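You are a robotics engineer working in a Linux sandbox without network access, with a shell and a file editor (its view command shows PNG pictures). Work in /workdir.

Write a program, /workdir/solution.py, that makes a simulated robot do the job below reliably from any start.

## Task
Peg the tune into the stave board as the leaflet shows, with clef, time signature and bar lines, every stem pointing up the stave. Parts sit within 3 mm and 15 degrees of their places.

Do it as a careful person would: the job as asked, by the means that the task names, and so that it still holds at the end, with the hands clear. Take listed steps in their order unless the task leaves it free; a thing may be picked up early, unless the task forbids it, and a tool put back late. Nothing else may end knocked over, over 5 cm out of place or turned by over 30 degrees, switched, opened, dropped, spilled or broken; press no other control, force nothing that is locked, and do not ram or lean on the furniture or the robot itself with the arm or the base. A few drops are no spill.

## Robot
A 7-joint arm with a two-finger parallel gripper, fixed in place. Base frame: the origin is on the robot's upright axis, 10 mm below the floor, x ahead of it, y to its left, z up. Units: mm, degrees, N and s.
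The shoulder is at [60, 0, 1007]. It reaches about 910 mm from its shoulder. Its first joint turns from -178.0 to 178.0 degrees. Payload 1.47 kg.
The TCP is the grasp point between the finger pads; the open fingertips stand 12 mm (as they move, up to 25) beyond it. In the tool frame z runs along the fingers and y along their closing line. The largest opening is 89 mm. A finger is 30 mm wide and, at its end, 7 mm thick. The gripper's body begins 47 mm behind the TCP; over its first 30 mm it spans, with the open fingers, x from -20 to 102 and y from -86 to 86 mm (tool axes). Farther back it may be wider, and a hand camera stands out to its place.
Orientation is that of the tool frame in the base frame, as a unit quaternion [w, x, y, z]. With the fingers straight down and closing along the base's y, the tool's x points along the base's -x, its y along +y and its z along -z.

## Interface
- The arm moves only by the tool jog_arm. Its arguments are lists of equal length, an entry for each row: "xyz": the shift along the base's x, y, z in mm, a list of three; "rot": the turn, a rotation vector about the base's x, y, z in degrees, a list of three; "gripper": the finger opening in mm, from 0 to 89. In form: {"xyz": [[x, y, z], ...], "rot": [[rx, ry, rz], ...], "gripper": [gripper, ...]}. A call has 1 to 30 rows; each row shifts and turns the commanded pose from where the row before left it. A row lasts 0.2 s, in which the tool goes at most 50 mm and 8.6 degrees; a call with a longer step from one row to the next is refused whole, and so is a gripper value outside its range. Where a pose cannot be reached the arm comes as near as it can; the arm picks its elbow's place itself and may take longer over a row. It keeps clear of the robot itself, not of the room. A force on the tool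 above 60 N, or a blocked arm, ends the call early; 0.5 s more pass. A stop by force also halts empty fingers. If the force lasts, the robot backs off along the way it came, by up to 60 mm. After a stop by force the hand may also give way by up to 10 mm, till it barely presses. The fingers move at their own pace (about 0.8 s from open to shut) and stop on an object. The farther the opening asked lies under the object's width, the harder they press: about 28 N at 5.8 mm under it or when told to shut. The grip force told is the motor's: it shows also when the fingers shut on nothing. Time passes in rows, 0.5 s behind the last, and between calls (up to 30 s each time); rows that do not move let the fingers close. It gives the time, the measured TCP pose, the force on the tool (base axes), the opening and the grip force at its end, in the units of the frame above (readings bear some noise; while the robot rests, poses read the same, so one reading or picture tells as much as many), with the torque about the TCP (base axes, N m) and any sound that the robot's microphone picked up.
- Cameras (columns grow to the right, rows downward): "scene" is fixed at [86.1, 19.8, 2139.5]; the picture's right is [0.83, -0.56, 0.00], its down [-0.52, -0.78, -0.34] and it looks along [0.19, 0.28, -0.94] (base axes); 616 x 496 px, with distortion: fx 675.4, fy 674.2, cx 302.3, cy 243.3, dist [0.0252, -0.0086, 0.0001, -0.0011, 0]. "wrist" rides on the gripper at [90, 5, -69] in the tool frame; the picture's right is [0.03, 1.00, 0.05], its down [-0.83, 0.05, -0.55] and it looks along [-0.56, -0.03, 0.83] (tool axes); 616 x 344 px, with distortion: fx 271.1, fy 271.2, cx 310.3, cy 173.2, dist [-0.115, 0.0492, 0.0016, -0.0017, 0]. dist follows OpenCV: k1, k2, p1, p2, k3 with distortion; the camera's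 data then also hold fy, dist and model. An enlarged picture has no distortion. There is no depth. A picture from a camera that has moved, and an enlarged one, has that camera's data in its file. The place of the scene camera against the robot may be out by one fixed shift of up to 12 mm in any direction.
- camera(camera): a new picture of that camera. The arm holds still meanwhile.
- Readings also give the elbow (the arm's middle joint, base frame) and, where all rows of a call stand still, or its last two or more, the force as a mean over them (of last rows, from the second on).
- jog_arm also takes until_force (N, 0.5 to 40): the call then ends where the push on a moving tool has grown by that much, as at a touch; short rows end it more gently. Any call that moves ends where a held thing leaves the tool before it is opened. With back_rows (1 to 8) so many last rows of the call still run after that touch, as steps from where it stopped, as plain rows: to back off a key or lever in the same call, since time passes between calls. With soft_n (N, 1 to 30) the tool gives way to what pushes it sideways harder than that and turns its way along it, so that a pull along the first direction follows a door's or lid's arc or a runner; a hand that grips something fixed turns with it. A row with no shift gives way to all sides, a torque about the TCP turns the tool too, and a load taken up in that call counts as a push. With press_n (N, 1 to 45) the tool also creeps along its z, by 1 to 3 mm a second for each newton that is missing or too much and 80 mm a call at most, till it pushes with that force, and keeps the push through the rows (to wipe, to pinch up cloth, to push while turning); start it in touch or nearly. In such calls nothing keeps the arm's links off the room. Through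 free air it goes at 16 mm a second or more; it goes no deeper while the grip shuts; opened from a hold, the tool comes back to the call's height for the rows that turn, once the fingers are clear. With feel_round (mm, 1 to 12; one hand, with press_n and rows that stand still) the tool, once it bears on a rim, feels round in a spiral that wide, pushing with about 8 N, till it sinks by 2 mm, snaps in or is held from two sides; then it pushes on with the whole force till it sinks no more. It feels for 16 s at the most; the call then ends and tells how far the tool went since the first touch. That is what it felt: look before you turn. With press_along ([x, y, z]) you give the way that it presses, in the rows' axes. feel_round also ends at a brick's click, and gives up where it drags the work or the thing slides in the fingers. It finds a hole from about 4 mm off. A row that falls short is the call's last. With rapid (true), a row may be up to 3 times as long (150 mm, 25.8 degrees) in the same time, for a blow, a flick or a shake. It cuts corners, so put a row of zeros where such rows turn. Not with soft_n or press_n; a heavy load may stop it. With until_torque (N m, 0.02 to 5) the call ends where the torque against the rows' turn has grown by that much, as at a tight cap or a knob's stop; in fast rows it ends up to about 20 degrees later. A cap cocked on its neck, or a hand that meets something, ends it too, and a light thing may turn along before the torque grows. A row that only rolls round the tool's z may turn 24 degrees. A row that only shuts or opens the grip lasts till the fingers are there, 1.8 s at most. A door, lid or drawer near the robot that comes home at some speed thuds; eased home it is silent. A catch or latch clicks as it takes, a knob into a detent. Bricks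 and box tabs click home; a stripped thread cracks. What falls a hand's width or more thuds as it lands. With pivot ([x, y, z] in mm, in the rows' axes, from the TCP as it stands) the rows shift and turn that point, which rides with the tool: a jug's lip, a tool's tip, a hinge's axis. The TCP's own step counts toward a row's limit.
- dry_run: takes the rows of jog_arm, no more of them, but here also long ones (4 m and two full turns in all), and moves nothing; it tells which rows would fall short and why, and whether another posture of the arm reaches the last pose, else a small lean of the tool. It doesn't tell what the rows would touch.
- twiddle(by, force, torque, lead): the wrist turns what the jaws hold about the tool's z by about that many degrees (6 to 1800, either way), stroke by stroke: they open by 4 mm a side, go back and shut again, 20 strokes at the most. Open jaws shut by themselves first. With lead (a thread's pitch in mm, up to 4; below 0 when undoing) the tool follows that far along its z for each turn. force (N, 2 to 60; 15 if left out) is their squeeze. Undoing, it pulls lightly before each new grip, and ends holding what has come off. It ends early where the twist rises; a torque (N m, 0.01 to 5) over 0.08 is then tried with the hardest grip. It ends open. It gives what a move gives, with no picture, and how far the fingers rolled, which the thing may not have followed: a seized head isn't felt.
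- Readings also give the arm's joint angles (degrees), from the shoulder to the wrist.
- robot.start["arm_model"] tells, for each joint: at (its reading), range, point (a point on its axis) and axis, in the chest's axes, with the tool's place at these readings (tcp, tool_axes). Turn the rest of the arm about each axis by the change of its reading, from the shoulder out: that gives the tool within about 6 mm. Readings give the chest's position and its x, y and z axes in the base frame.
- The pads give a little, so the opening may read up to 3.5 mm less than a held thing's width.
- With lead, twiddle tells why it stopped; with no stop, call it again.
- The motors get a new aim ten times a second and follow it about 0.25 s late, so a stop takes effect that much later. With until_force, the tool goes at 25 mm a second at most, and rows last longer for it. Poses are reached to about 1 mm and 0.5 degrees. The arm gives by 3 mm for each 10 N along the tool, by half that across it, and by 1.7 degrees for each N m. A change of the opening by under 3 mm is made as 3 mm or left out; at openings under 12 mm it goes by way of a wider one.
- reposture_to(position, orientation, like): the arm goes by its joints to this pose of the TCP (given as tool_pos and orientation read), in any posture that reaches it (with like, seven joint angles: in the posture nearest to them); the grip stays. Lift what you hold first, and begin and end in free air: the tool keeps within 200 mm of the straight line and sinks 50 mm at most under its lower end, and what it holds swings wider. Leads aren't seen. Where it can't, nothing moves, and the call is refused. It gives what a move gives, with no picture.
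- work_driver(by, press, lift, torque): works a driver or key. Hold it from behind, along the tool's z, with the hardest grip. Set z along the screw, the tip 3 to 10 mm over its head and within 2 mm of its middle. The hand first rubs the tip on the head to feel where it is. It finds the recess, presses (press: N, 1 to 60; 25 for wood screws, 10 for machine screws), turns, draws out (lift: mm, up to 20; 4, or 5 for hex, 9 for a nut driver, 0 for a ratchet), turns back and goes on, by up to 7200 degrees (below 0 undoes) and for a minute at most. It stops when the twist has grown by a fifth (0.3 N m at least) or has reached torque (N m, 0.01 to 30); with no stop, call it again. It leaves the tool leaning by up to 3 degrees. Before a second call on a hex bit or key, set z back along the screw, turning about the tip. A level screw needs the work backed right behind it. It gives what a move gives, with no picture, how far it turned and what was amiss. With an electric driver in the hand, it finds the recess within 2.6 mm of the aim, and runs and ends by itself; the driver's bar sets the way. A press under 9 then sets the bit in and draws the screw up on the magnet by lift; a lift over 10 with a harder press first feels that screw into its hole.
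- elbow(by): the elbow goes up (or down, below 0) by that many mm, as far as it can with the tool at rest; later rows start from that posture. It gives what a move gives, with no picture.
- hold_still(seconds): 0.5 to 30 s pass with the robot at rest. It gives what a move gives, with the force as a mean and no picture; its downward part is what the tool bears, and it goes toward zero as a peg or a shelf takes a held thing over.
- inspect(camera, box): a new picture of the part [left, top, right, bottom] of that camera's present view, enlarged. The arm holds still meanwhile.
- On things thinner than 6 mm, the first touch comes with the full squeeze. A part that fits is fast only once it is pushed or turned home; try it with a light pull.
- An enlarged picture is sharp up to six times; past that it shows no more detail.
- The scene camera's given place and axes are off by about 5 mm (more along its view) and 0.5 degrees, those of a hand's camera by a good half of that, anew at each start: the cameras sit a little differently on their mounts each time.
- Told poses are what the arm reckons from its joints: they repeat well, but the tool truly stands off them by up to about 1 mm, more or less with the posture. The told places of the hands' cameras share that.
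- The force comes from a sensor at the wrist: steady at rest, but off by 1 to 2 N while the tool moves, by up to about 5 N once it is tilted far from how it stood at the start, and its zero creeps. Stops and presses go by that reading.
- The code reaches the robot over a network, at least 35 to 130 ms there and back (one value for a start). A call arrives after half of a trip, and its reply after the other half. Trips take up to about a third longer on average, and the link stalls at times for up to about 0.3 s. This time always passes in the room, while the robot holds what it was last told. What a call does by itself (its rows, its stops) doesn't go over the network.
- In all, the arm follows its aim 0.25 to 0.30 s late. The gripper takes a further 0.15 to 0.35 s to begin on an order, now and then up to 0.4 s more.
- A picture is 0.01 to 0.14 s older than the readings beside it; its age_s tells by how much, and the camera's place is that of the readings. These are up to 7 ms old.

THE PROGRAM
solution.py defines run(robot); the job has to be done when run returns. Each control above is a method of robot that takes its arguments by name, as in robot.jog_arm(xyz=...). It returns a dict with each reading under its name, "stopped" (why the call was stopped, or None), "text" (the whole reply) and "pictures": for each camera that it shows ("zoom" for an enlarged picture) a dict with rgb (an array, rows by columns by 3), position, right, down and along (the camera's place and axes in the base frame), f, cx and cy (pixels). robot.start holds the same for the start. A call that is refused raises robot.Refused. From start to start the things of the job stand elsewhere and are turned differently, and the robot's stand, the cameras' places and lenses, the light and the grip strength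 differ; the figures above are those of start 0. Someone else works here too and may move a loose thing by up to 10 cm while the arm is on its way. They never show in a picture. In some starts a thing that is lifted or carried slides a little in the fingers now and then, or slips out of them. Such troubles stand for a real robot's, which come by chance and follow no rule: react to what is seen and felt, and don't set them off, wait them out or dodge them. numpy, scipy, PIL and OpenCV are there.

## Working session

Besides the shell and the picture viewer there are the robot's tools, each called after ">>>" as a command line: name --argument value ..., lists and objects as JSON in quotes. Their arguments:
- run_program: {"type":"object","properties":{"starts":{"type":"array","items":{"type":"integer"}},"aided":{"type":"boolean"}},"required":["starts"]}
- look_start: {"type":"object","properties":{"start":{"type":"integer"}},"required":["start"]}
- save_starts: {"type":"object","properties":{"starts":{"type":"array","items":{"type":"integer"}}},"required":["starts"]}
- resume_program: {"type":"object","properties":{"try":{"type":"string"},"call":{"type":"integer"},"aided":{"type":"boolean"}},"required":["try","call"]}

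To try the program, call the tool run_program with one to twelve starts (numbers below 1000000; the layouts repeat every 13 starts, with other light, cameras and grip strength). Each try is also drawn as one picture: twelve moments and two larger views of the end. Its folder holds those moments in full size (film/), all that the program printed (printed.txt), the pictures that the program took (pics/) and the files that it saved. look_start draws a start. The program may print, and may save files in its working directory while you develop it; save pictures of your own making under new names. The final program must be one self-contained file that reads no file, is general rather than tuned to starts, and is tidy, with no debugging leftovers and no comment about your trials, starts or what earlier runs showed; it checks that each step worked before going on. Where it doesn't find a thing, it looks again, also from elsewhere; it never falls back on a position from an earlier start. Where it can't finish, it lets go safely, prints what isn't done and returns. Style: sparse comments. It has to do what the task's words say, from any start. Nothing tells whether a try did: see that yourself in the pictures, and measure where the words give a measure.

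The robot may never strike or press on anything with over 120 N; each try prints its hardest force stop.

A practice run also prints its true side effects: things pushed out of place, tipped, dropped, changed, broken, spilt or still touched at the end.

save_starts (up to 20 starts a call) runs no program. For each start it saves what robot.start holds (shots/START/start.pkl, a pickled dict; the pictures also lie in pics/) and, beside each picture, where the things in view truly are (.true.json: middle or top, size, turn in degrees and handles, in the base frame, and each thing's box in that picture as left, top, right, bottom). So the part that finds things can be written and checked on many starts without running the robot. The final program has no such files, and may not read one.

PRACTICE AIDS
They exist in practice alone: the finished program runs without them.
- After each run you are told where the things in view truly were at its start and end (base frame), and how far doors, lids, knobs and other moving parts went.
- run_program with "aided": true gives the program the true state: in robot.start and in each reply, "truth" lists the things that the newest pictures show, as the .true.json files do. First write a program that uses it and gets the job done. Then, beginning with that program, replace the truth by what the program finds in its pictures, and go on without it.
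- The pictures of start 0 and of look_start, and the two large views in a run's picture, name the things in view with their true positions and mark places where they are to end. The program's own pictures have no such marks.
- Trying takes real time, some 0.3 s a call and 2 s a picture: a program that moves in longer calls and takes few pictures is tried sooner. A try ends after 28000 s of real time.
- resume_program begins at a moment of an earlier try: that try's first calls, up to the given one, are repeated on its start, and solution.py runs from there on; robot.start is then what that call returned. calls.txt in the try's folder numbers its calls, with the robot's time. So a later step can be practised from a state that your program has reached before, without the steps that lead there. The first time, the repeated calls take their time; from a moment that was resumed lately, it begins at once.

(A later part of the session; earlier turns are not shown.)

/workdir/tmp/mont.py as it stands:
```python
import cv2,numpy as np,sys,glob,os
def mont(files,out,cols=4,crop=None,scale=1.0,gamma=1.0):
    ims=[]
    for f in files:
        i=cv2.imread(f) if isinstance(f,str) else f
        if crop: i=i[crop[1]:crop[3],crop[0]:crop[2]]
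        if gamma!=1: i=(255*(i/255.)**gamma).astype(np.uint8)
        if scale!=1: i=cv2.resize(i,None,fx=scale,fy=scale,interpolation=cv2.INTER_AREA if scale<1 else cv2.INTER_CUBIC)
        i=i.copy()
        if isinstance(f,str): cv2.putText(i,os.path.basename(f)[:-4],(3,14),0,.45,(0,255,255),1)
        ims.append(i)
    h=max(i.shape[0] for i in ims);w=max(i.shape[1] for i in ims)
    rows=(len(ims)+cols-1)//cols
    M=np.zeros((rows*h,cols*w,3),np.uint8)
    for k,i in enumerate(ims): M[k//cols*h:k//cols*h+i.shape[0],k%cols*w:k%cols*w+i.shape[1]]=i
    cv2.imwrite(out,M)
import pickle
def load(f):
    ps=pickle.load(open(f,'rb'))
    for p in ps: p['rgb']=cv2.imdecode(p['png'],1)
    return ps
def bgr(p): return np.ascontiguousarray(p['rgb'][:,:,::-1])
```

```bash
cd /workdir && cat > src/a_geom.py <<'EOF'
"""Pegs the leaflet's tune into the stave board.

Work is done in the board frame: origin in the middle of the board's top, x along the stave, y up the stave.
Poses are 4x4 matrices, lengths are mm and angles degrees.
"""
import itertools

import cv2
import numpy as np
from scipy import ndimage
from scipy.optimize import least_squares, minimize
from scipy.spatial.transform import Rotation

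# The kit's shape at nominal size. Its true size, place and height are measured at run time.
COLUMNS = [('clef', -240.5), ('time', -208.5), ('note', -172.5), ('note', -140.5), ('note', -108.5),
           ('note', -76.5), ('bar', -48.5), ('note', -20.5), ('note', 11.5), ('bar', 39.5), ('note', 67.5),
           ('note', 99.5), ('note', 131.5), ('note', 163.5), ('bar', 191.5), ('note', 219.5)]
PITCH_ROWS = np.arange(-55., 16, 10)
PAIR_ROWS = np.array([-25., 35])
DOTS = np.array([(x, y, 0) for kind, x in COLUMNS for y in (PITCH_ROWS if kind == 'note' else PAIR_ROWS)])
RACK_TOP, MAT_TOP, TABLE_TOP = -8.5, -20.5, -29.3
RACK_HOLES = np.array([(62. * k, -190, RACK_TOP) for k in range(-5, 6)])
HOLDERS = (-365, -325, -288, 310, 365)
FURNITURE = [('rim', (-400, -240, TABLE_TOP), (400, 100, MAT_TOP - 0.8)),
             ('mat', (-397, -237, TABLE_TOP), (397, 97, MAT_TOP)),
             ('wood', (-350, -205, MAT_TOP), (350, -134.7, RACK_TOP)),
             *[('wood', (x - 12, -70, MAT_TOP), (x + 12, 30, RACK_TOP)) for x in HOLDERS],
             ('board', (-262, -75, MAT_TOP), (262, 75, 0))]

X, Y, Z = np.eye(3)
DOWN = np.diag([1., -1, -1])


class Trouble(Exception):
    """A step did not work."""


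# ---------------------------------------------------------------- geometry

def rot(vector):
    return Rotation.from_rotvec(vector, degrees=True).as_matrix()


def rotvec(matrix):
    return Rotation.from_matrix(matrix).as_rotvec(degrees=True)


def norm(v):
    return np.linalg.norm(v, axis=-1)


def unit(v):
    return np.asarray(v) / np.maximum(norm(v), 1e-9)[..., None]


def heading(v):
    return np.degrees(np.arctan2(v[..., 1], v[..., 0]))


def wrap(angle, period=360):
    return (angle + period / 2) % period - period / 2


def direction(azimuth, zenith=90):
    a, z = np.radians([azimuth, zenith])
    return np.array([np.cos(a) * np.sin(z), np.sin(a) * np.sin(z), np.cos(z)])


def angle_between(a, b):
    return np.degrees(np.arccos(np.clip((unit(a) * unit(b)).sum(-1), -1, 1)))


def frame(turn=np.eye(3), at=(0, 0, 0)):
    pose = np.zeros(np.broadcast_shapes(np.shape(turn)[:-2], np.shape(at)[:-1]) + (4, 4))
    pose[..., :3, :3], pose[..., :3, 3], pose[..., 3, 3] = turn, at, 1
    return pose


def shifted(pose, by):
    return frame(pose[..., :3, :3], pose[..., :3, 3] + by)


def inverse(pose):
    return np.linalg.inv(pose)


def apply(pose, points):
    if pose.ndim == 2:
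        return points @ pose[:3, :3].T + pose[:3, 3]
    return points @ pose[:, :3, :3].transpose(0, 2, 1) + pose[:, None, :3, 3]


def grid(xs, ys, z):
    x, y = np.meshgrid(xs, ys)
    return np.stack([x, y, z + 0. * x], -1)


def blur(image, sigma):
    return cv2.GaussianBlur(np.asarray(image, np.float32), (0, 0), sigma)


def disc(radius):
    return cv2.getStructuringElement(cv2.MORPH_ELLIPSE, (2 * int(radius) + 1,) * 2)


def sample(image, pixels):
    """Interpolates an image at an array of pixel positions of any shape."""
    flat = np.nan_to_num(pixels.reshape(-1, 2)).clip(-9, 9999).astype(np.float32)
    padded = np.concatenate([flat, np.zeros((-len(flat) % 512 or 512, 2), np.float32)]).reshape(-1, 512, 2)
    values = cv2.remap(image, padded, None, cv2.INTER_LINEAR, borderMode=cv2.BORDER_REPLICATE)
    return values.reshape((-1,) + image.shape[2:])[:len(flat)].reshape(pixels.shape[:-1] + image.shape[2:])


def correlation(a, b):
    a, b = a - a.mean(), b - b.mean()
    return float((a * b).sum() / np.sqrt((a * a).sum() * (b * b).sum() + 1e-9))


class View:
    """A picture with its camera; `world` is the working frame and `mount` the camera's mounting error."""

    def __init__(self, picture, world=np.eye(4), mount=np.eye(4)):
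        self.rgb = np.asarray(picture['rgb'], np.float32)
        self.size = np.array(self.rgb.shape[1::-1])
        axes = np.column_stack([picture[key] for key in ('right', 'down', 'along')])
        self.told = frame(rot(rotvec(axes)), picture['position'])
        self.pose = inverse(world) @ self.told @ mount
        self.focal = np.array([picture['f'], picture.get('fy', picture['f'])])
        self.centre = np.array([picture['cx'], picture['cy']])
        self.dist = picture.get('dist')
        self.clear = np.ones(self.rgb.shape[:2], np.uint8)
        self.log = np.log(self.rgb + 10)
        self.grey = self.log.mean(2)

    @property
    def eye(self):
        return self.pose[:3, 3]

    def project(self, points):
        local = (points - self.eye) @ self.pose[:3, :3]
        xy = local[..., :2] / np.maximum(local[..., 2:], 1)
        if self.dist is not None:
            k1, k2, p1, p2, k3 = self.dist
            x, y = xy[..., 0], xy[..., 1]
            r = np.minimum(x * x + y * y, 3)
            radial = 1 + r * (k1 + r * (k2 + r * k3))
            xy = np.stack([x * radial + 2 * p1 * x * y + p2 * (r + 2 * x * x),
                           y * radial + 2 * p2 * x * y + p1 * (r + 2 * y * y)], -1)
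        return xy * self.focal + self.centre

    def rays(self, pixels):
        xy = (np.asarray(pixels, float) - self.centre) / self.focal
        if self.dist is not None:
            xy = cv2.undistortPoints(xy.reshape(-1, 1, 2), np.eye(3), np.array(self.dist)).reshape(xy.shape)
        return np.concatenate([xy, np.ones_like(xy[..., :1])], -1) @ self.pose[:3, :3].T

    def on_level(self, pixels, z):
        rays = self.rays(pixels)
        return self.eye + rays * ((z - self.eye[2]) / np.minimum(rays[..., 2:], -0.05))

    def shows(self, pixels, margin=2):
        inside = ((pixels >= margin) & (pixels <= self.size - 1 - margin)).all(-1)
        return inside & (sample(self.clear, pixels) > 0)

    def pixels_per_mm(self, point):
        return self.focal[0] / ((point - self.eye) @ self.pose[:3, 2])
EOF
cat > src/c_tray.py <<'EOF'


# ---------------------------------------------------------------- finding the board

def tray_sketch(step):
    """Points of the tray seen from above, with the brightness and the redness that they should have."""
    points = grid(np.arange(-420, 421, step), np.arange(-255, 116, step), TABLE_TOP)
    tones = np.full(points.shape[:2] + (2,), (0.5, 0.6), np.float32)
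    for name, low, high in FURNITURE[1:]:
        inside = ((points[..., :2] > low[:2]) & (points[..., :2] < high[:2])).all(-1)
        tones[inside] = {'mat': (0, 0), 'wood': (0.65, 0.9), 'board': (1, 0.2)}[name]
        points[inside, 2] = high[2]
    return points, tones


def match_tray(view, drops):
    """Best board pose in the base frame for a tray of nominal size at one of these depths under the camera."""
    step = 10.
    points, tones = tray_sketch(step)
    redness = view.log[..., 0] - view.log[..., 2]
    feature = np.dstack([view.grey, 1.5 * redness])
    feature -= feature.mean((0, 1))
    feature = blur(feature, 0.4 * step * view.focal[0] / np.mean(drops))
    best = (-1,)
    for drop in drops:
        middle = view.on_level(view.centre, view.eye[2] - drop)
        span = np.arange(-900, 901, step)
        pixels = view.project(middle + grid(span, span, RACK_TOP))
        plan = sample(feature, pixels) * view.shows(pixels)[..., None]
        pivot = (len(span) - 1) / 2
        for yaw in range(0, 360, 3):
            turned = cv2.warpAffine(plan, cv2.getRotationMatrix2D((pivot, pivot), yaw, 1), plan.shape[:2])
            scores = cv2.matchTemplate(turned, tones, cv2.TM_CCOEFF)
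            scores *= np.abs(cv2.matchTemplate(turned, tones, cv2.TM_CCOEFF_NORMED))
            _, score, _, (column, row) = cv2.minMaxLoc(scores)
            if score > best[0]:
                offset = (np.array([span[column], span[row], 0]) - points[0, 0]) * (1, 1, 0)
                best = (score, *(middle + rot(yaw * Z) @ offset), yaw)

    def misfit(p):
        pixels = view.project(apply(frame(rot(p[3] * Z), p[:3]), points))
        seen = view.shows(pixels)
        if seen.mean() < 0.4:
            return 0
        found, wanted = sample(feature, pixels)[seen], tones[seen]
        return -correlation(found - found.mean(0), wanted - wanted.mean(0))

    simplex = np.array(best[1:]) + np.vstack([np.zeros(4), np.diag([8, 8, 20, 2])])
    result = minimize(misfit, simplex[0], method='Nelder-Mead',
                      options={'initial_simplex': simplex, 'xatol': 0.2, 'fatol': 1e-4})
    return frame(rot(result.x[3] * Z), result.x[:3]), -result.fun


def find_dots(view, scale, reach):
    """Indices and pixels of the board's holes in a view whose pose is right to within `reach`."""
    step = 0.4
    xs, ys = np.arange(-280, 280, step), np.arange(-90, 70, step)
    pixels = view.project(grid(xs, ys, 0) * scale)
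    radius = np.hypot(*np.mgrid[-12:13, -12:13]) * step
    kernel = np.clip((radius - 3) / 0.6 + 0.5, 0, 1).astype(np.float32)
    plan = cv2.copyMakeBorder(sample(view.grey, pixels), 12, 12, 12, 12, cv2.BORDER_REPLICATE)
    strength = cv2.matchTemplate(plan, kernel, cv2.TM_CCOEFF)
    likeness = cv2.matchTemplate(plan, kernel, cv2.TM_CCOEFF_NORMED)
    usable = cv2.erode(view.shows(pixels).astype(np.uint8), disc(13), borderValue=0) > 0
    rows, columns = np.nonzero((strength == cv2.dilate(strength, disc(8))) & (likeness > 0.62)
                               & (strength > 35) & usable)
    if len(rows) < 8:
        return np.zeros(0, int), np.zeros((0, 2))

    def peak(before, after):
        return 0.5 * (before - after) / np.minimum(before + after - 2 * strength[rows, columns], -1e-6)

    found = np.column_stack([xs[columns] + step * peak(strength[rows, columns - 1], strength[rows, columns + 1]),
                             ys[rows] + step * peak(strength[rows - 1, columns], strength[rows + 1, columns]),
                             0. * rows])
    offsets = found[:, None] - DOTS
    near = offsets[norm(offsets) < reach]
    if not len(near):
        return np.zeros(0, int), np.zeros((0, 2))
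    shift = near[np.exp(-norm(near[:, None] - near) ** 2 / 12).sum(1).argmax()]
    which, dots = np.nonzero(norm(offsets - shift) < 3.5)
    return dots, view.project(found[which] * scale)


def adjust_board(views, sightings, world, scale, mount, free_mount):
    """Fits the board's pose, the kit's size and the camera's mounting error to the holes seen."""
    def unpack(p):
        return (world @ frame(rot(p[3] * Z), p[:3]), scale * (1 + p[4] / 100),
                mount @ frame(rot(p[8:11]), p[5:8]))

    def residuals(p):
        new_world, new_scale, new_mount = unpack(p)
        slack = p[11:].reshape(-1, 3)
        out = []
        for view, (dots, pixels), play in zip(views, sightings, slack):
            view.pose = shifted(inverse(new_world) @ view.told @ new_mount, play)
            out.append((view.project(DOTS[dots] * new_scale) - pixels).ravel() / 0.3)
        spread = np.repeat([3, 0.4], 3) * (1 if free_mount else 0.01)
        return np.concatenate(out + [slack.ravel() / 0.25, p[5:11] / spread, p[4:5] / 3])

    result = least_squares(residuals, np.zeros(11 + 3 * len(views)), loss='soft_l1', f_scale=2)
    world, scale, mount = unpack(result.x)
    for view in views:
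        view.pose = inverse(world) @ view.told @ mount
    return world, scale, mount, 0.3 * np.median(np.abs(result.fun))
EOF
cat > tmp/t_tray.py <<'EOF'
import sys,pickle,os,json,time; sys.path.insert(0,'tmp')
from mont import mont
exec(open('src/a_geom.py').read()+open('src/c_tray.py').read())
ims=[]
for s in sorted(map(int,os.listdir('shots')),key=lambda s:(s%13,s)):
    if not os.path.exists(f'shots/{s}/start.pkl'): continue
    d=pickle.load(open(f'shots/{s}/start.pkl','rb')); v=View(d['pictures']['scene']); t=time.time()
    W,sc=match_tray(v,v.eye[2]-np.arange(580,830,60.))
    th=json.load(open(f'shots/{s}/pics/000_scene.true.json'))['things']
    z=np.median([x['foot_top_z'][0] for x in th if x['name']=='bar line'])+17.5
    k=(v.eye[2]-z)/(v.eye[2]-W[2,3]); W2=W.copy(); W2[:3,3]=v.eye+(W[:3,3]-v.eye)*k
    P=apply(inverse(W2),np.array([x['centre'] for x in th]))/k
    print(s,round(sc,2),W2[:3,3].round(0),heading(W[:3,0]).round(1),round(k,3),'%.1fs'%(time.time()-t),P.min(0).round()[:2],P.max(0).round()[:2],[p.round()[:2] for p,x in zip(P,th) if x['name']=='bar line'][:1],'robot',apply(inverse(W2),np.array([60,0,1007.])).round())
    im=d['pictures']['scene']['rgb'][...,::-1].copy()
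    for n,lo,hi in FURNITURE:
        c=np.array([[lo[0],lo[1],hi[2]],[hi[0],lo[1],hi[2]],[hi[0],hi[1],hi[2]],[lo[0],hi[1],hi[2]]])
        cv2.polylines(im,[v.project(apply(W,c)).astype(np.int32)],True,(0,255,0),2)
    ims.append(im)
mont(ims,'tmp/m1.png',8,None,.36)
EOF
python3 tmp/t_tray.py
```

```text
0 0.82 [429. 534. 758.] -41.4 0.964 2.8s [-438. -241.] [442.  -1.] [array([-310.,   -5.])] robot [  76. -644.  249.]
13 0.74 [457. 531. 758.] -41.0 0.961 2.8s [-466. -256.] [418. -15.] [array([-335.,  -19.])] robot [  49. -661.  250.]
26 0.64 [447. 542. 758.] -40.9 0.97 2.9s [-449. -255.] [431. -16.] [array([-317.,  -21.])] robot [  62. -663.  249.]
1300 0.83 [450. 534. 758.] -41.8 0.969 2.8s [-448. -257.] [426. -19.] [array([-325.,  -22.])] robot [  65. -658.  250.]
1 0.68 [436. 377. 750.] -48.0 0.946 2.9s [-428. -252.] [391.  43.] [array([-327.,   -5.])] robot [  29. -532.  256.]
14 0.82 [436. 403. 750.] -49.0 0.971 2.9s [-396. -255.] [407.  17.] [array([-299.,  -27.])] robot [  57. -548.  257.]
27 0.55 [441. 379. 750.] -48.5 0.945 2.9s [-430. -259.] [406.  36.] [array([-329.,  -13.])] robot [  31. -537.  256.]
1301 0.57 [443. 389. 750.] -48.4 0.949 2.8s [-422. -277.] [398.  24.] [array([-321.,  -22.])] robot [  37. -545.  256.]
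2 0.66 [525. 379. 748.] -52.0 0.992 2.8s [-383. -266.] [447.  65.] [array([-313.,  -23.])] robot [  12. -600.  259.]
15 0.62 [525. 374. 748.] -52.1 0.994 2.9s [-385. -265.] [438.  68.] [array([-315.,  -20.])] robot [   9. -597.  259.]
28 0.69 [519. 359. 748.] -52.1 0.99 2.8s [-396. -264.] [434.  86.] [array([-326.,   -7.])] robot [   1. -583.  258.]
1302 0.61 [539. 370. 748.] -52.1 0.997 2.8s [-396. -267.] [433.  60.] [array([-327.,  -29.])] robot [  -3. -606.  258.]
3 0.56 [542.  41. 756.] -87.9 0.929 2.8s [-454. -263.] [434.  92.] [array([-315.,    1.])] robot [  24. -483.  252.]
16 0.57 [560.  31. 756.] -89.2 0.933 2.7s [-462. -278.] [412.  70.] [array([-325.,  -25.])] robot [  24. -500.  252.]
1303 0.79 [569.  22. 756.] -88.9 0.945 2.8s [-466. -285.] [403.  57.] [array([-330.,  -33.])] robot [  13. -510.  252.]
17 0.8 [541. 451. 740.] -51.6 1.008 2.8s [-436. -280.] [405.  67.] [array([-335.,  -29.])] robot [  54. -657.  268.]
6 0.61 [544.  -1. 740.] -96.3 0.985 2.8s [-437. -252.] [383. -13.] [array([-324.,  -19.])] robot [  52. -481.  268.]
19 0.71 [554. -14. 740.] -94.6 1.001 2.8s [-444. -251.] [364. -19.] [array([-331.,  -19.])] robot [  26. -493.  268.]
32 0.56 [563.  -3. 740.] -95.6 0.992 2.7s [-440. -273.] [380. -15.] [array([-322.,  -34.])] robot [  46. -501.  268.]
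7 0.76 [475. 493. 742.] -49.0 0.923 2.7s [-443. -277.] [419.   6.] [array([-345.,  -32.])] robot [  99. -637.  266.]
20 0.8 [453. 494. 742.] -48.2 0.934 2.7s [-448. -255.] [422.  28.] [array([-324.,  -10.])] robot [ 107. -622.  266.]
33 0.63 [444. 519. 742.] -48.3 0.935 2.7s [-410. -270.] [455.  14.] [array([-298.,  -21.])] robot [ 132. -632.  266.]
8 0.69 [421. 412. 750.] -41.6 0.943 2.8s [-423. -272.] [417.  85.] [array([-319.,  -10.])] robot [   3. -548.  258.]
21 0.54 [433. 415. 750.] -41.6 0.951 2.8s [-427. -281.] [442.  76.] [array([-324.,  -20.])] robot [  -4. -558.  258.]
34 0.69 [436. 418. 750.] -41.6 0.956 2.7s [-424. -277.] [448.  67.] [array([-322.,  -25.])] robot [  -3. -562.  258.]
9 0.78 [383. 418. 750.] -42.2 0.938 2.7s [-458. -267.] [395. -11.] [array([-320.,  -19.])] robot [  41. -527.  258.]
22 0.72 [374. 414. 750.] -41.9 0.922 2.7s [-470. -258.] [404.   2.] [array([-320.,   -8.])] robot [  43. -518.  258.]
10 0.66 [391. 525. 750.] -42.1 0.933 2.7s [-399. -278.] [464. -23.] [array([-306.,  -30.])] robot [ 107. -612.  258.]
12 0.68 [468. 440. 746.] -44.2 0.992 2.7s [-442. -225.] [430.  70.] [array([-315.,  -11.])] robot [  14. -599.  260.]
25 0.66 [447. 442. 746.] -44.5 0.979 2.7s [-428. -215.] [456.  83.] [array([-302.,    1.])] robot [  34. -586.  260.]
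38 0.66 [457. 451. 746.] -43.9 0.983 2.8s [-433. -234.] [449.  72.] [array([-303.,  -10.])] robot [  26. -600.  260.]
```

View /workdir/tmp/m1.png

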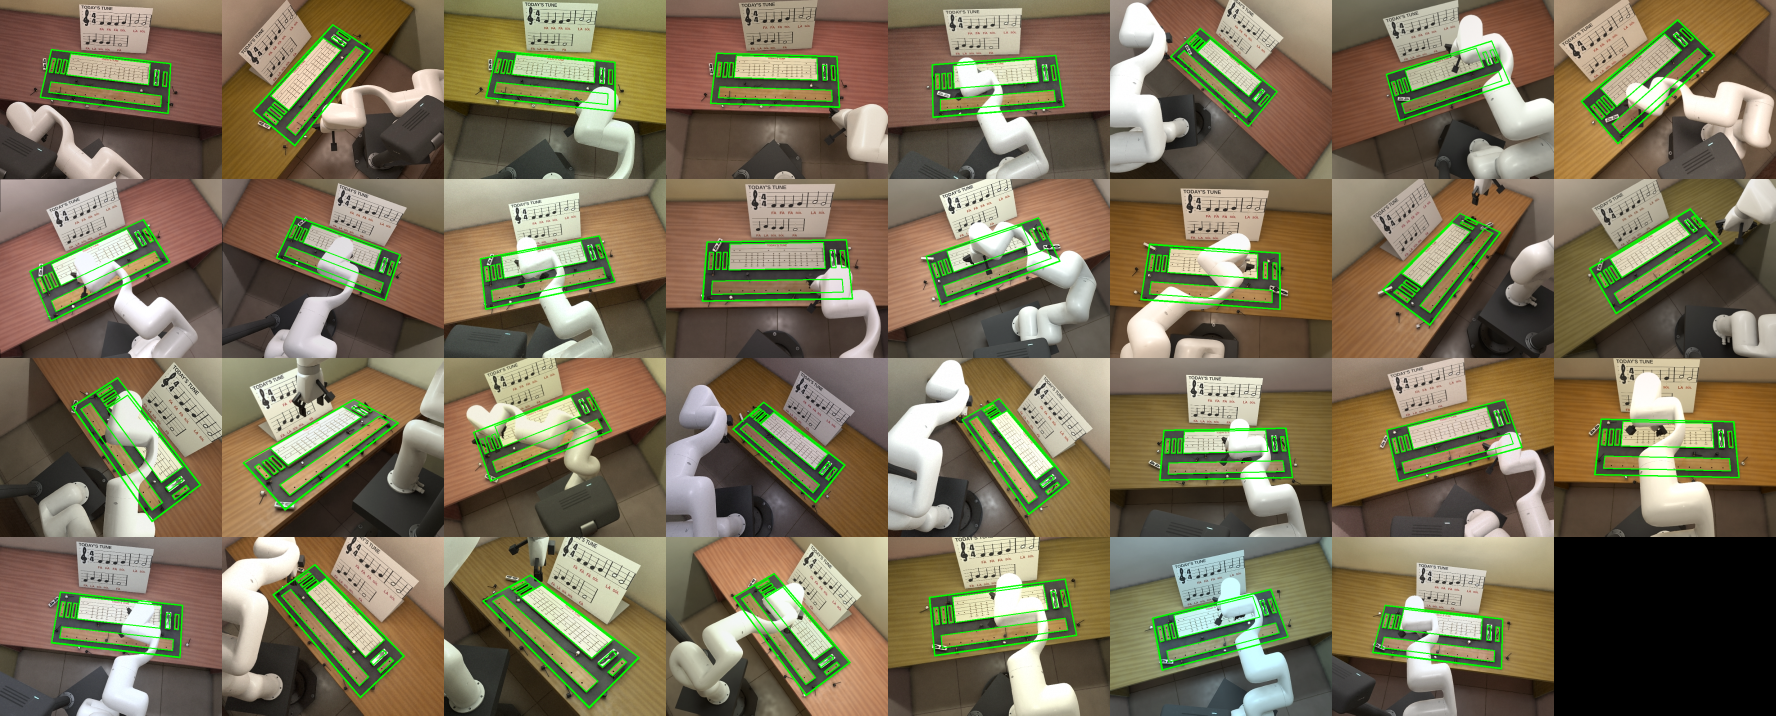

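```bash
cd /workdir && cat > src/d_arm.py <<'EOF'


# ---------------------------------------------------------------- the arm

WIDE = 89.
FINGER_HALF = 15.3
FINGER_BOXES = 4


def fingertip(opening):
    """How far the fingertips stand beyond the TCP; they swing on 55 mm links."""
    return np.sqrt(55 ** 2 - (opening / 2 - 9) ** 2) - 30


def hand_boxes(opening, shut=None):
    """Boxes round the hand in the tool frame; the fingers' boxes take in their way from `opening` to `shut`."""
    shut = opening if shut is None else shut
    inner, outer, tip = shut / 2, opening / 2, fingertip(np.clip(18, shut, opening))
    side = [((-FINGER_HALF, inner, tip - 50), (FINGER_HALF, outer + 7, tip)),
            ((-FINGER_HALF, inner, tip - 52), (FINGER_HALF, outer + 13, tip - 17)),
            ((-FINGER_HALF, inner + 2, tip - 64), (FINGER_HALF, outer + 26, tip - 46)),
            ((-20, inner / 2, -90), (20, outer + 42, tip - 58))]
    boxes = [box for low, high in side
             for box in ((low, high), ((low[0], -high[1], low[2]), (high[0], -low[1], high[2])))]
    return np.array(boxes + [((-39, -56, -150), (39, 56, -66)), ((78, -11, -100), (116, 21, -60)),
                             ((39, -4, -150), (108, 14, -88)), ((-48, -62, -205), (48, 62, -150))], float)


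def box_edges(box, spacing):
    axes = [np.linspace(a, b, int((b - a) / spacing) + 2) for a, b in zip(*box)]
    points = np.stack(np.meshgrid(*axes), -1).reshape(-1, 3)
    return points[((points == box[0]) | (points == box[1])).sum(1) >= 2]


def box_corners(boxes):
    return np.concatenate([box_edges(box, np.inf) for box in boxes])


def box_distance(points, box):
    """Signed distance from points to an axis-parallel box."""
    out = np.maximum(box[0] - points, points - box[1])
    return norm(np.maximum(out, 0)) + np.minimum(out.max(-1), 0)


def tool_turn(yaw, lean):
    """The downward tool with its camera towards `yaw`, then turned by the level rotation vector `lean`."""
    return rot(lean) @ rot(np.multiply.outer(yaw, Z)) @ DOWN


def yaw_and_lean(turn):
    lean = unit(np.cross(-Z, turn[..., 2])) * angle_between(-Z, turn[..., 2])[..., None]
    return heading((rot(-lean) @ turn)[..., 0]), lean


class Kinematics:
    def __init__(self, start):
        model, chest = start['arm_model'], np.array(start['chest position'])
        self.zero = np.array(model['at'])
        self.points = np.array(model['point']) + chest
        self.axes = unit(np.array(model['axis']))
        self.tool = frame(np.array(model['tool_axes']).T, model['tcp'] + chest)
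        self.low, self.high = (np.array(model['range']) + (8, -8)).T
        self.low[[2, 3]], self.high[2] = (-45, 40), 45

    def forward(self, joints):
        chain, points, axes = frame(at=np.zeros((len(joints), 3))), [], []
        for point, axis, angle in zip(self.points, self.axes, (joints - self.zero).T):
            points.append(apply(chain, point[None])[:, 0])
            axes.append(chain[:, :3, :3] @ axis)
            turn = rot(np.outer(angle, axis))
            chain = chain @ frame(turn, point - turn @ point)
        return chain @ self.tool, np.stack(points, 1), np.stack(axes, 1)

    def bearing(self, poses):
        return heading(poses[..., :3, 3] - 245 * poses[..., :3, 2] - self.points[0])

    def solve(self, poses):
        """Elbow-up joint angles for poses in the base frame, the joints' places, and which poses are reached."""
        joints = np.tile([0., 25, 0, 95, 0, 65, 0], (len(poses), 1))
        joints[:, 0] = self.bearing(poses)
        joints[:, 6] = wrap(joints[:, 0] - yaw_and_lean(poses[:, :3, :3])[0])
        ease = np.array([1, 1, 0.25, 1, 1, 1, 1])
        for _ in range(22):
            tool, points, axes = self.forward(joints)
            error = np.hstack([(poses[:, :3, 3] - tool[:, :3, 3]) / 300,
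                               np.radians(rotvec(poses[:, :3, :3] @ tool[:, :3, :3].transpose(0, 2, 1)))])
            effect = np.concatenate([np.cross(axes, tool[:, None, :3, 3] - points) / 300, axes], 2) * ease[:, None]
            step = effect @ np.linalg.solve(effect.transpose(0, 2, 1) @ effect + 0.002 * np.eye(6), error[..., None])
            step = np.degrees(step[..., 0]) * ease
            step *= np.minimum(1, 20 / (np.abs(step).max(1, keepdims=True) + 1e-9))
            joints = np.clip(joints + step, self.low, self.high)
        reached = (norm(error) < 0.004) & (norm((points[:, 5] - points[:, 0])[:, :2]) > 150)
        return joints, points, reached & (np.abs(joints[:, 4]) < 110)


class Arm:
    """The robot's controls, in the working frame `world`."""

    def __init__(self, robot):
        self.robot, self.state = robot, robot.start
        self.world, self.mount = np.eye(4), np.eye(4)
        self.opening = WIDE
        self.kinematics = Kinematics(robot.start)
        self.lens = View(robot.start['pictures']['wrist'], self.pose)

    @property
    def pose(self):
        w, x, y, z = self.state['orientation']
        return inverse(self.world) @ frame(Rotation.from_quat([x, y, z, w]).as_matrix(), self.state['tool_pos'])

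    @property
    def gap(self):
        return self.state['finger_gap']

    @property
    def force(self):
        return np.array(self.state['contact_force']) @ self.world[:3, :3]

    def reach(self, poses):
        """The strain of each pose (infinite where it is out of reach) and the joints' places."""
        joints, points, reached = self.kinematics.solve(self.world @ poses)
        strain = (np.maximum(np.abs(joints[:, 6]) - 115, 0) / 40 + np.maximum(60 - joints[:, 3], 0) / 25
                  + np.maximum(np.abs(joints[:, 4]) - 60, 0) / 40 + np.maximum(25 - joints[:, 5], 0) / 25)
        return np.where(reached, strain, np.inf), apply(inverse(self.world), points)

    def path(self, start, goal, step=45.):
        """Poses from start to goal, turning the way that keeps the last joint off its stops."""
        ends = self.world @ np.array([start, goal])
        yaws, leans = yaw_and_lean(ends[:, :3, :3])
        bearings = self.kinematics.bearing(ends)
        swing = wrap(yaws[1] - yaws[0])
        if abs(swing) > 5 or abs(bearings[1] - bearings[0]) > 5:
            swing = np.diff(bearings + wrap(yaws - bearings))[0]
        turning = np.hypot(1.1 * swing, 1.1 * norm(leans[1] - leans[0]))
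        share = np.linspace(0, 1, int(max(norm(goal[:3, 3] - start[:3, 3]) / step, turning / 8)) + 2)[1:]
        turns = tool_turn(yaws[0] + share * swing, leans[0] + np.outer(share, leans[1] - leans[0]))
        return inverse(self.world) @ frame(turns, ends[0, :3, 3] + np.outer(share, ends[1, :3, 3] - ends[0, :3, 3]))

    def follow(self, poses, rest=0, **options):
        """Runs through the poses; tells whether it got through them without a stop."""
        poses = self.world @ np.concatenate([[self.pose], poses])
        rows = []
        for before, after in zip(poses, poses[1:]):
            shift, turn = after[:3, 3] - before[:3, 3], rotvec(after[:3, :3] @ before[:3, :3].T)
            count = int(max(norm(shift) / 49, norm(turn) / 8.4)) + 1
            rows += [((shift / count).round(4).tolist(), (turn / count).round(4).tolist())] * count
        rows += [([0, 0, 0], [0, 0, 0])] * rest
        for first in range(0, len(rows), 30):
            shifts, turns = zip(*rows[first:first + 30])
            self.state = self.robot.jog_arm(xyz=list(shifts), rot=list(turns),
                                            gripper=[float(self.opening)] * len(shifts), **options)
            if self.state['stopped']:
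                return False
        return True

    def move(self, goal, step=45., rest=0, **options):
        return self.follow(self.path(self.pose, goal, step), rest, **options)

    def settle(self, goal, tolerance=0.3):
        for _ in range(3):
            miss = inverse(self.pose) @ goal
            if norm(apply(miss, 25 * Z) - 25 * Z) < tolerance and norm(rotvec(miss[:3, :3])) < 0.5:
                return
            self.move(goal, 10, rest=1)

    def grip(self, opening):
        self.opening = float(np.clip(opening, 0, WIDE))
        self.follow([self.pose], rest=2)

    def rest(self, seconds=0.5):
        self.state = self.robot.hold_still(seconds=seconds)

    def mend_posture(self):
        """Brings the elbow back up where it has wandered off to a side."""
        pose = self.world @ self.pose
        joints, _, reached = self.kinematics.solve(pose[None])
        now = np.array(self.state['joint angles'])
        elbows = self.kinematics.forward(np.array([joints[0], now]))[1][:, 3]
        if reached[0] and (norm(elbows[0] - elbows[1]) > 90 or np.abs(now - joints[0]).max() > 70):
            x, y, z, w = Rotation.from_matrix(pose[:3, :3]).as_quat()
            try:
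                self.state = self.robot.reposture_to(position=pose[:3, 3].tolist(), orientation=[w, x, y, z],
                                                     like=joints[0].tolist())
            except self.robot.Refused:
                pass

    def picture(self, camera='wrist', around=None):
        """A picture, enlarged round the given points, with the fingers masked out."""
        if around is None:
            picture = self.robot.camera(camera=camera)['pictures'][camera]
        else:
            pixels = self.lens.project(apply(inverse(self.pose), around))
            size = self.lens.size
            half = size / 2 * np.clip((np.ptp(pixels, axis=0) / size).max(), 1 / 6, 0.95)
            middle = np.clip((pixels.min(0) + pixels.max(0)) / 2, half, size - half)
            box = np.round([*(middle - half), *(middle + half)]).astype(int).tolist()
            picture = self.robot.inspect(camera=camera, box=box)['pictures']['zoom']
        if camera != 'wrist':
            return View(picture, self.world)
        view = View(picture, self.world, self.mount)
        for box in hand_boxes(self.gap)[:8]:
            outline = view.project(apply(self.pose, box_corners([box + [[-0.8], [0.8]]])))
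            cv2.fillConvexPoly(view.clear, cv2.convexHull(outline.clip(-2e4, 2e4).astype(np.int32)), 0)
        return view
EOF
cat > src/f_job.py <<'EOF'


# ---------------------------------------------------------------- the job

CRUISE = 52.


def ball(centre, radius):
    return centre + radius * unit(np.array([p for p in itertools.product((-1., 0, 1), repeat=3) if any(p)]))


class Bench:
    """What is known of the table, and moving and looking safely above it."""

    def __init__(self, robot):
        self.arm = Arm(robot)
        self.scale = 1.
        self.cargo = np.zeros((0, 3))

    def room(self, poses, joints):
        """How far hand and forearm stay from the leaflet, which leans back behind the tray, and from the table."""
        hand = apply(poses, box_corners(hand_boxes(WIDE)[8:]))
        wrist = np.stack([joints[:, 5], joints[:, 6] - 97 * poses[:, :3, 2], (joints[:, 3] + joints[:, 5]) / 2], 1)

        def from_leaflet(points):
            return (np.array([0, 100 * self.scale, TABLE_TOP]) - points) @ direction(90, 112)

        return np.minimum.reduce([from_leaflet(hand).min(1), from_leaflet(wrist).min(1) - 70,
                                  wrist[..., 2].min(1) - 100])

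    def strain(self, poses):
        strain, joints = self.arm.reach(poses)
        return np.where(self.room(poses, joints) > 5, strain, np.inf)

    def raised(self, poses, level=CRUISE):
        points = np.concatenate([box_corners(hand_boxes(WIDE, 0)), self.cargo])
        lowest = apply(poses, points)[..., 2].min(-1)
        return shifted(poses, np.multiply.outer(np.maximum(level - lowest, 0), Z))

    def travel(self, goal, level=CRUISE):
        """Goes up, across and down to a pose."""
        arm = self.arm
        start, end = self.raised(arm.pose, level), self.raised(goal, level)
        across = self.raised(arm.path(start, end), level)
        bow = np.sin(np.linspace(0, np.pi, len(across) + 1)[1:]) ** 2
        for depth in (0, 60, 120, 180):
            route = shifted(across, np.outer(np.sqrt(bow), -depth * Y))
            if self.room(route, arm.reach(route)[1]).min() > 0:
                break
        arm.follow(np.concatenate([arm.path(arm.pose, start, 25), route, arm.path(end, goal, 25)]), rest=1)
        if norm(arm.pose[:3, 3] - goal[:3, 3]) > 5:
            raise Trouble('the arm did not get to its goal')

    def viewpoints(self, target, radius, eyes):
        """For each camera place the easiest tool pose that shows the target clear of the fingers, and its cost."""
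        arm = self.arm
        yaw, lean = yaw_and_lean(arm.pose[:3, :3])
        options = np.array(list(itertools.product(np.arange(0, 360, 20) + yaw, (-15, 0, 15, 30, 45), (-20, 0, 20))))
        turns = tool_turn(options[:, 0], np.zeros(3)) @ rot(options[:, [2, 1]] @ [X, Y])
        owner = np.repeat(np.arange(len(eyes)), len(turns))
        turns = np.tile(turns, (len(eyes), 1, 1))
        poses = frame(turns, eyes[owner] - turns @ arm.lens.eye)
        pixels = arm.lens.project(apply(inverse(poses), target + (ball(0, radius) * (1, 1, 0.3))))
        fingers = arm.lens.project(np.array([(FINGER_HALF, side * WIDE / 2, 14) for side in (-1, 1)]))
        hidden = (pixels[..., 1] > fingers[:, 1].min()) & (np.abs(pixels[..., 0] - fingers[:, 0].mean())
                                                           > 0.38 * np.ptp(fingers[:, 0]))
        good = (arm.lens.shows(pixels, 6) & ~hidden).all(1) & (self.raised(poses)[:, 2, 3] <= poses[:, 2, 3])
        poses, owner = poses[good], owner[good]
        results = [(np.inf, None)] * len(eyes)
        if len(poses):
            cost = self.strain(poses) + norm(rotvec(poses[:, :3, :3] @ arm.pose[:3, :3].T)) / 120
            cost += angle_between(poses[:, :3, 2], -Z) / 150
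            for index in np.argsort(-cost):
                results[owner[index]] = (cost[index], poses[index])
        return results

    def look(self, target, radius, eye):
        """A picture of the target from about this camera place, or from as near to it as the arm gets."""
        shoulder = apply(inverse(self.arm.world), self.arm.kinematics.points[0])
        inward = unit((shoulder - eye) * (1, 1, 0))
        for offset in (0 * Z, 30 * Z, 60 * inward, 70 * Z - 60 * inward, 130 * inward + 30 * Z, 220 * inward + 60 * Z):
            cost, pose = self.viewpoints(target, radius, (eye + offset)[None])[0]
            if np.isfinite(cost):
                self.arm.opening = WIDE
                self.travel(pose)
                return self.arm.picture(around=target + ball(0, radius) * (1, 1, 0.3))
        raise Trouble('there is no viewpoint within reach')

    def find_tray(self):
        """Places the working frame roughly, from a picture of each camera."""
        arm = self.arm
        arm.world = np.eye(4)
        scene = arm.picture('scene')
        heights = np.arange(580, 830, 60.)
        rough, quality = match_tray(scene, scene.eye[2] - heights)
        if quality < 0.35:
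            raise Trouble('the tray is not in the picture')
        arm.world = rough
        above = frame(tool_turn(90, 30 * X), (0, -110, 350))
        arm.follow(np.concatenate([arm.path(arm.pose, self.raised(arm.pose, 300)),
                                   arm.path(self.raised(arm.pose, 300), above)]), rest=1)
        arm.world = np.eye(4)
        wrist = arm.picture()
        near, quality = match_tray(wrist, (wrist.eye[2] - rough[2, 3]) * np.array([0.8, 0.87, 0.94, 1.02, 1.1]))
        if quality < 0.5:
            raise Trouble('the hand camera does not see the tray')
        # A tray of nominal size seems as far from each camera as the true one, divided by the kit's scale.
        self.scale = (scene.eye[2] - wrist.eye[2]) / (scene.eye[2] - rough[2, 3] - wrist.eye[2] + near[2, 3])
        arm.world = frame(near[:3, :3], wrist.eye + self.scale * (near[:3, 3] - wrist.eye))

    def calibrate(self):
        """Measures the board and the hand camera's mounting from pictures of the board's holes."""
        arm = self.arm
        views, sightings = [], []
        for x, azimuth, zenith, distance, radius in ((0, 90, 5, 400, 150), (-150, 0, 30, 280, 85),
                                                     (-120, 180, 25, 230, 65), (20, 190, 40, 270, 65),
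                                                     (150, 100, 10, 220, 65), (120, -10, 35, 250, 65)):
            target = np.array([x, -15., 0])
            view = self.look(target, radius, target + distance * direction(azimuth, zenith))
            dots, pixels = find_dots(view, self.scale, 25 if len(views) < 2 else 12)
            if len(dots) < 14:
                continue
            views.append(view)
            sightings.append((dots, pixels))
            if len(views) >= 2:
                arm.world, self.scale, arm.mount, error = adjust_board(views, sightings, arm.world, self.scale,
                                                                       np.eye(4), True)
            else:
                offset = (view.on_level(pixels, 0) - DOTS[dots] * self.scale).mean(0)
                arm.world = arm.world @ frame(at=offset)
        if len(views) < 5 or error > 0.3:
            raise Trouble("the board's holes were not found")
EOF
cat > exp/rec.py <<'EOF'

import pickle, time, traceback
np.set_printoptions(suppress=True, precision=2, linewidth=160)
PICS=[]
class Spy:
    def __init__(s,robot):
        s.r=robot; s.start=robot.start; s.Refused=robot.Refused; s.last=robot.start; s.tag=''; s.bench=None; s.verbose=False; s.n=0
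    def __getattr__(s,name):
        f=getattr(s.r,name)
        def call(**kw):
            s.n+=1
            r=f(**kw)
            if name in('camera','inspect'):
                p=dict(next(iter(r['pictures'].values()))); p['png']=cv2.imencode('.png',p.pop('rgb'))[1]
                a=s.bench.arm
                p.update(tag=s.tag,cam=kw['camera'],truth=r.get('truth'),tool=a.world@a.pose,gap=a.gap,world=a.world,mount=a.mount,scale=s.bench.scale,n=s.n)
                PICS.append(p); s.truth=r.get('truth')
            elif name!='dry_run':
                s.last=r
                extra=[l for l in r['text'].split('\n') if not l.startswith(('time_s','tool_pos','orientation','contact_force','wrist_torque','finger_','joint','elbow','chest','stopped in row'))]
                if s.verbose or extra or (r['stopped'] and 'until_force' not in kw) or name=='reposture_to':
                    print('   #%d'%s.n,name,r['time_s'],{k:v for k,v in kw.items() if k not in('xyz','rot','gripper','like','orientation')},s.bench and apply(inverse(s.bench.arm.world),np.array(r['tool_pos'])),'F',r['contact_force'],'gap',r['finger_gap'],r['finger_force'],np.round(r['joint angles']),extra,(r['stopped'] or '')[:90])
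            return r
        return call
def dump(extra=None):
    pickle.dump(PICS,open('pics.pkl','wb'))
    if extra is not None: pickle.dump(extra,open('extra.pkl','wb'))
EOF
cat > exp/e2.py <<'EOF'
def run(robot):
    spy=Spy(robot); b=Bench(spy); spy.bench=b; arm=b.arm
    try:
        spy.tag='tray'; b.find_tray(); print('rough',arm.world[:3,3],heading(arm.world[:3,0]),b.scale)
        spy.tag='calib'; b.calibrate(); print('fine',arm.world[:3,3],heading(arm.world[:3,0]),b.scale,arm.mount[:3,3],rotvec(arm.mount[:3,:3]),arm.state['time_s'])
        spy.tag='leaf'
        b.look(np.array([-20,220.,70]),230,np.array([-20,-60.,480])); arm.picture()
        spy.tag='survey'
        for y,xs in ((0,(-390,-130,130,390)),(-180,(390,195,0,-195,-390))):
            for x in xs:
                t=np.array([x,y,-20.])
                b.look(t,150,t+[-.15*x,0,340])
        print('survey',arm.state['time_s'])
        things={tuple(t['centre']):t for p in PICS for t in p['truth'] if t['name']!='stave board'}
        things=sorted(things.values(),key=lambda t:heading(np.array(t['centre'])))[::-1]
        print(len(things))
        for i,t in enumerate(things):
            c=apply(inverse(arm.world),np.array(t['centre']))
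            spy.tag=('part',i,t)
            for az in (90,210,330):
                try: b.look(c+np.random.uniform(-8,8,3)*[1,1,0],48 if 'note' in t['name'] else 70,c+230*direction(az,27))
                except Trouble as e: print('trouble',e,c,az)
            arm.mend_posture()
    except Exception: traceback.print_exc()
    finally: dump()
EOF
cat src/a_geom.py src/c_tray.py src/d_arm.py src/f_job.py exp/rec.py exp/e2.py > solution.py
```

```text
(no output)
```

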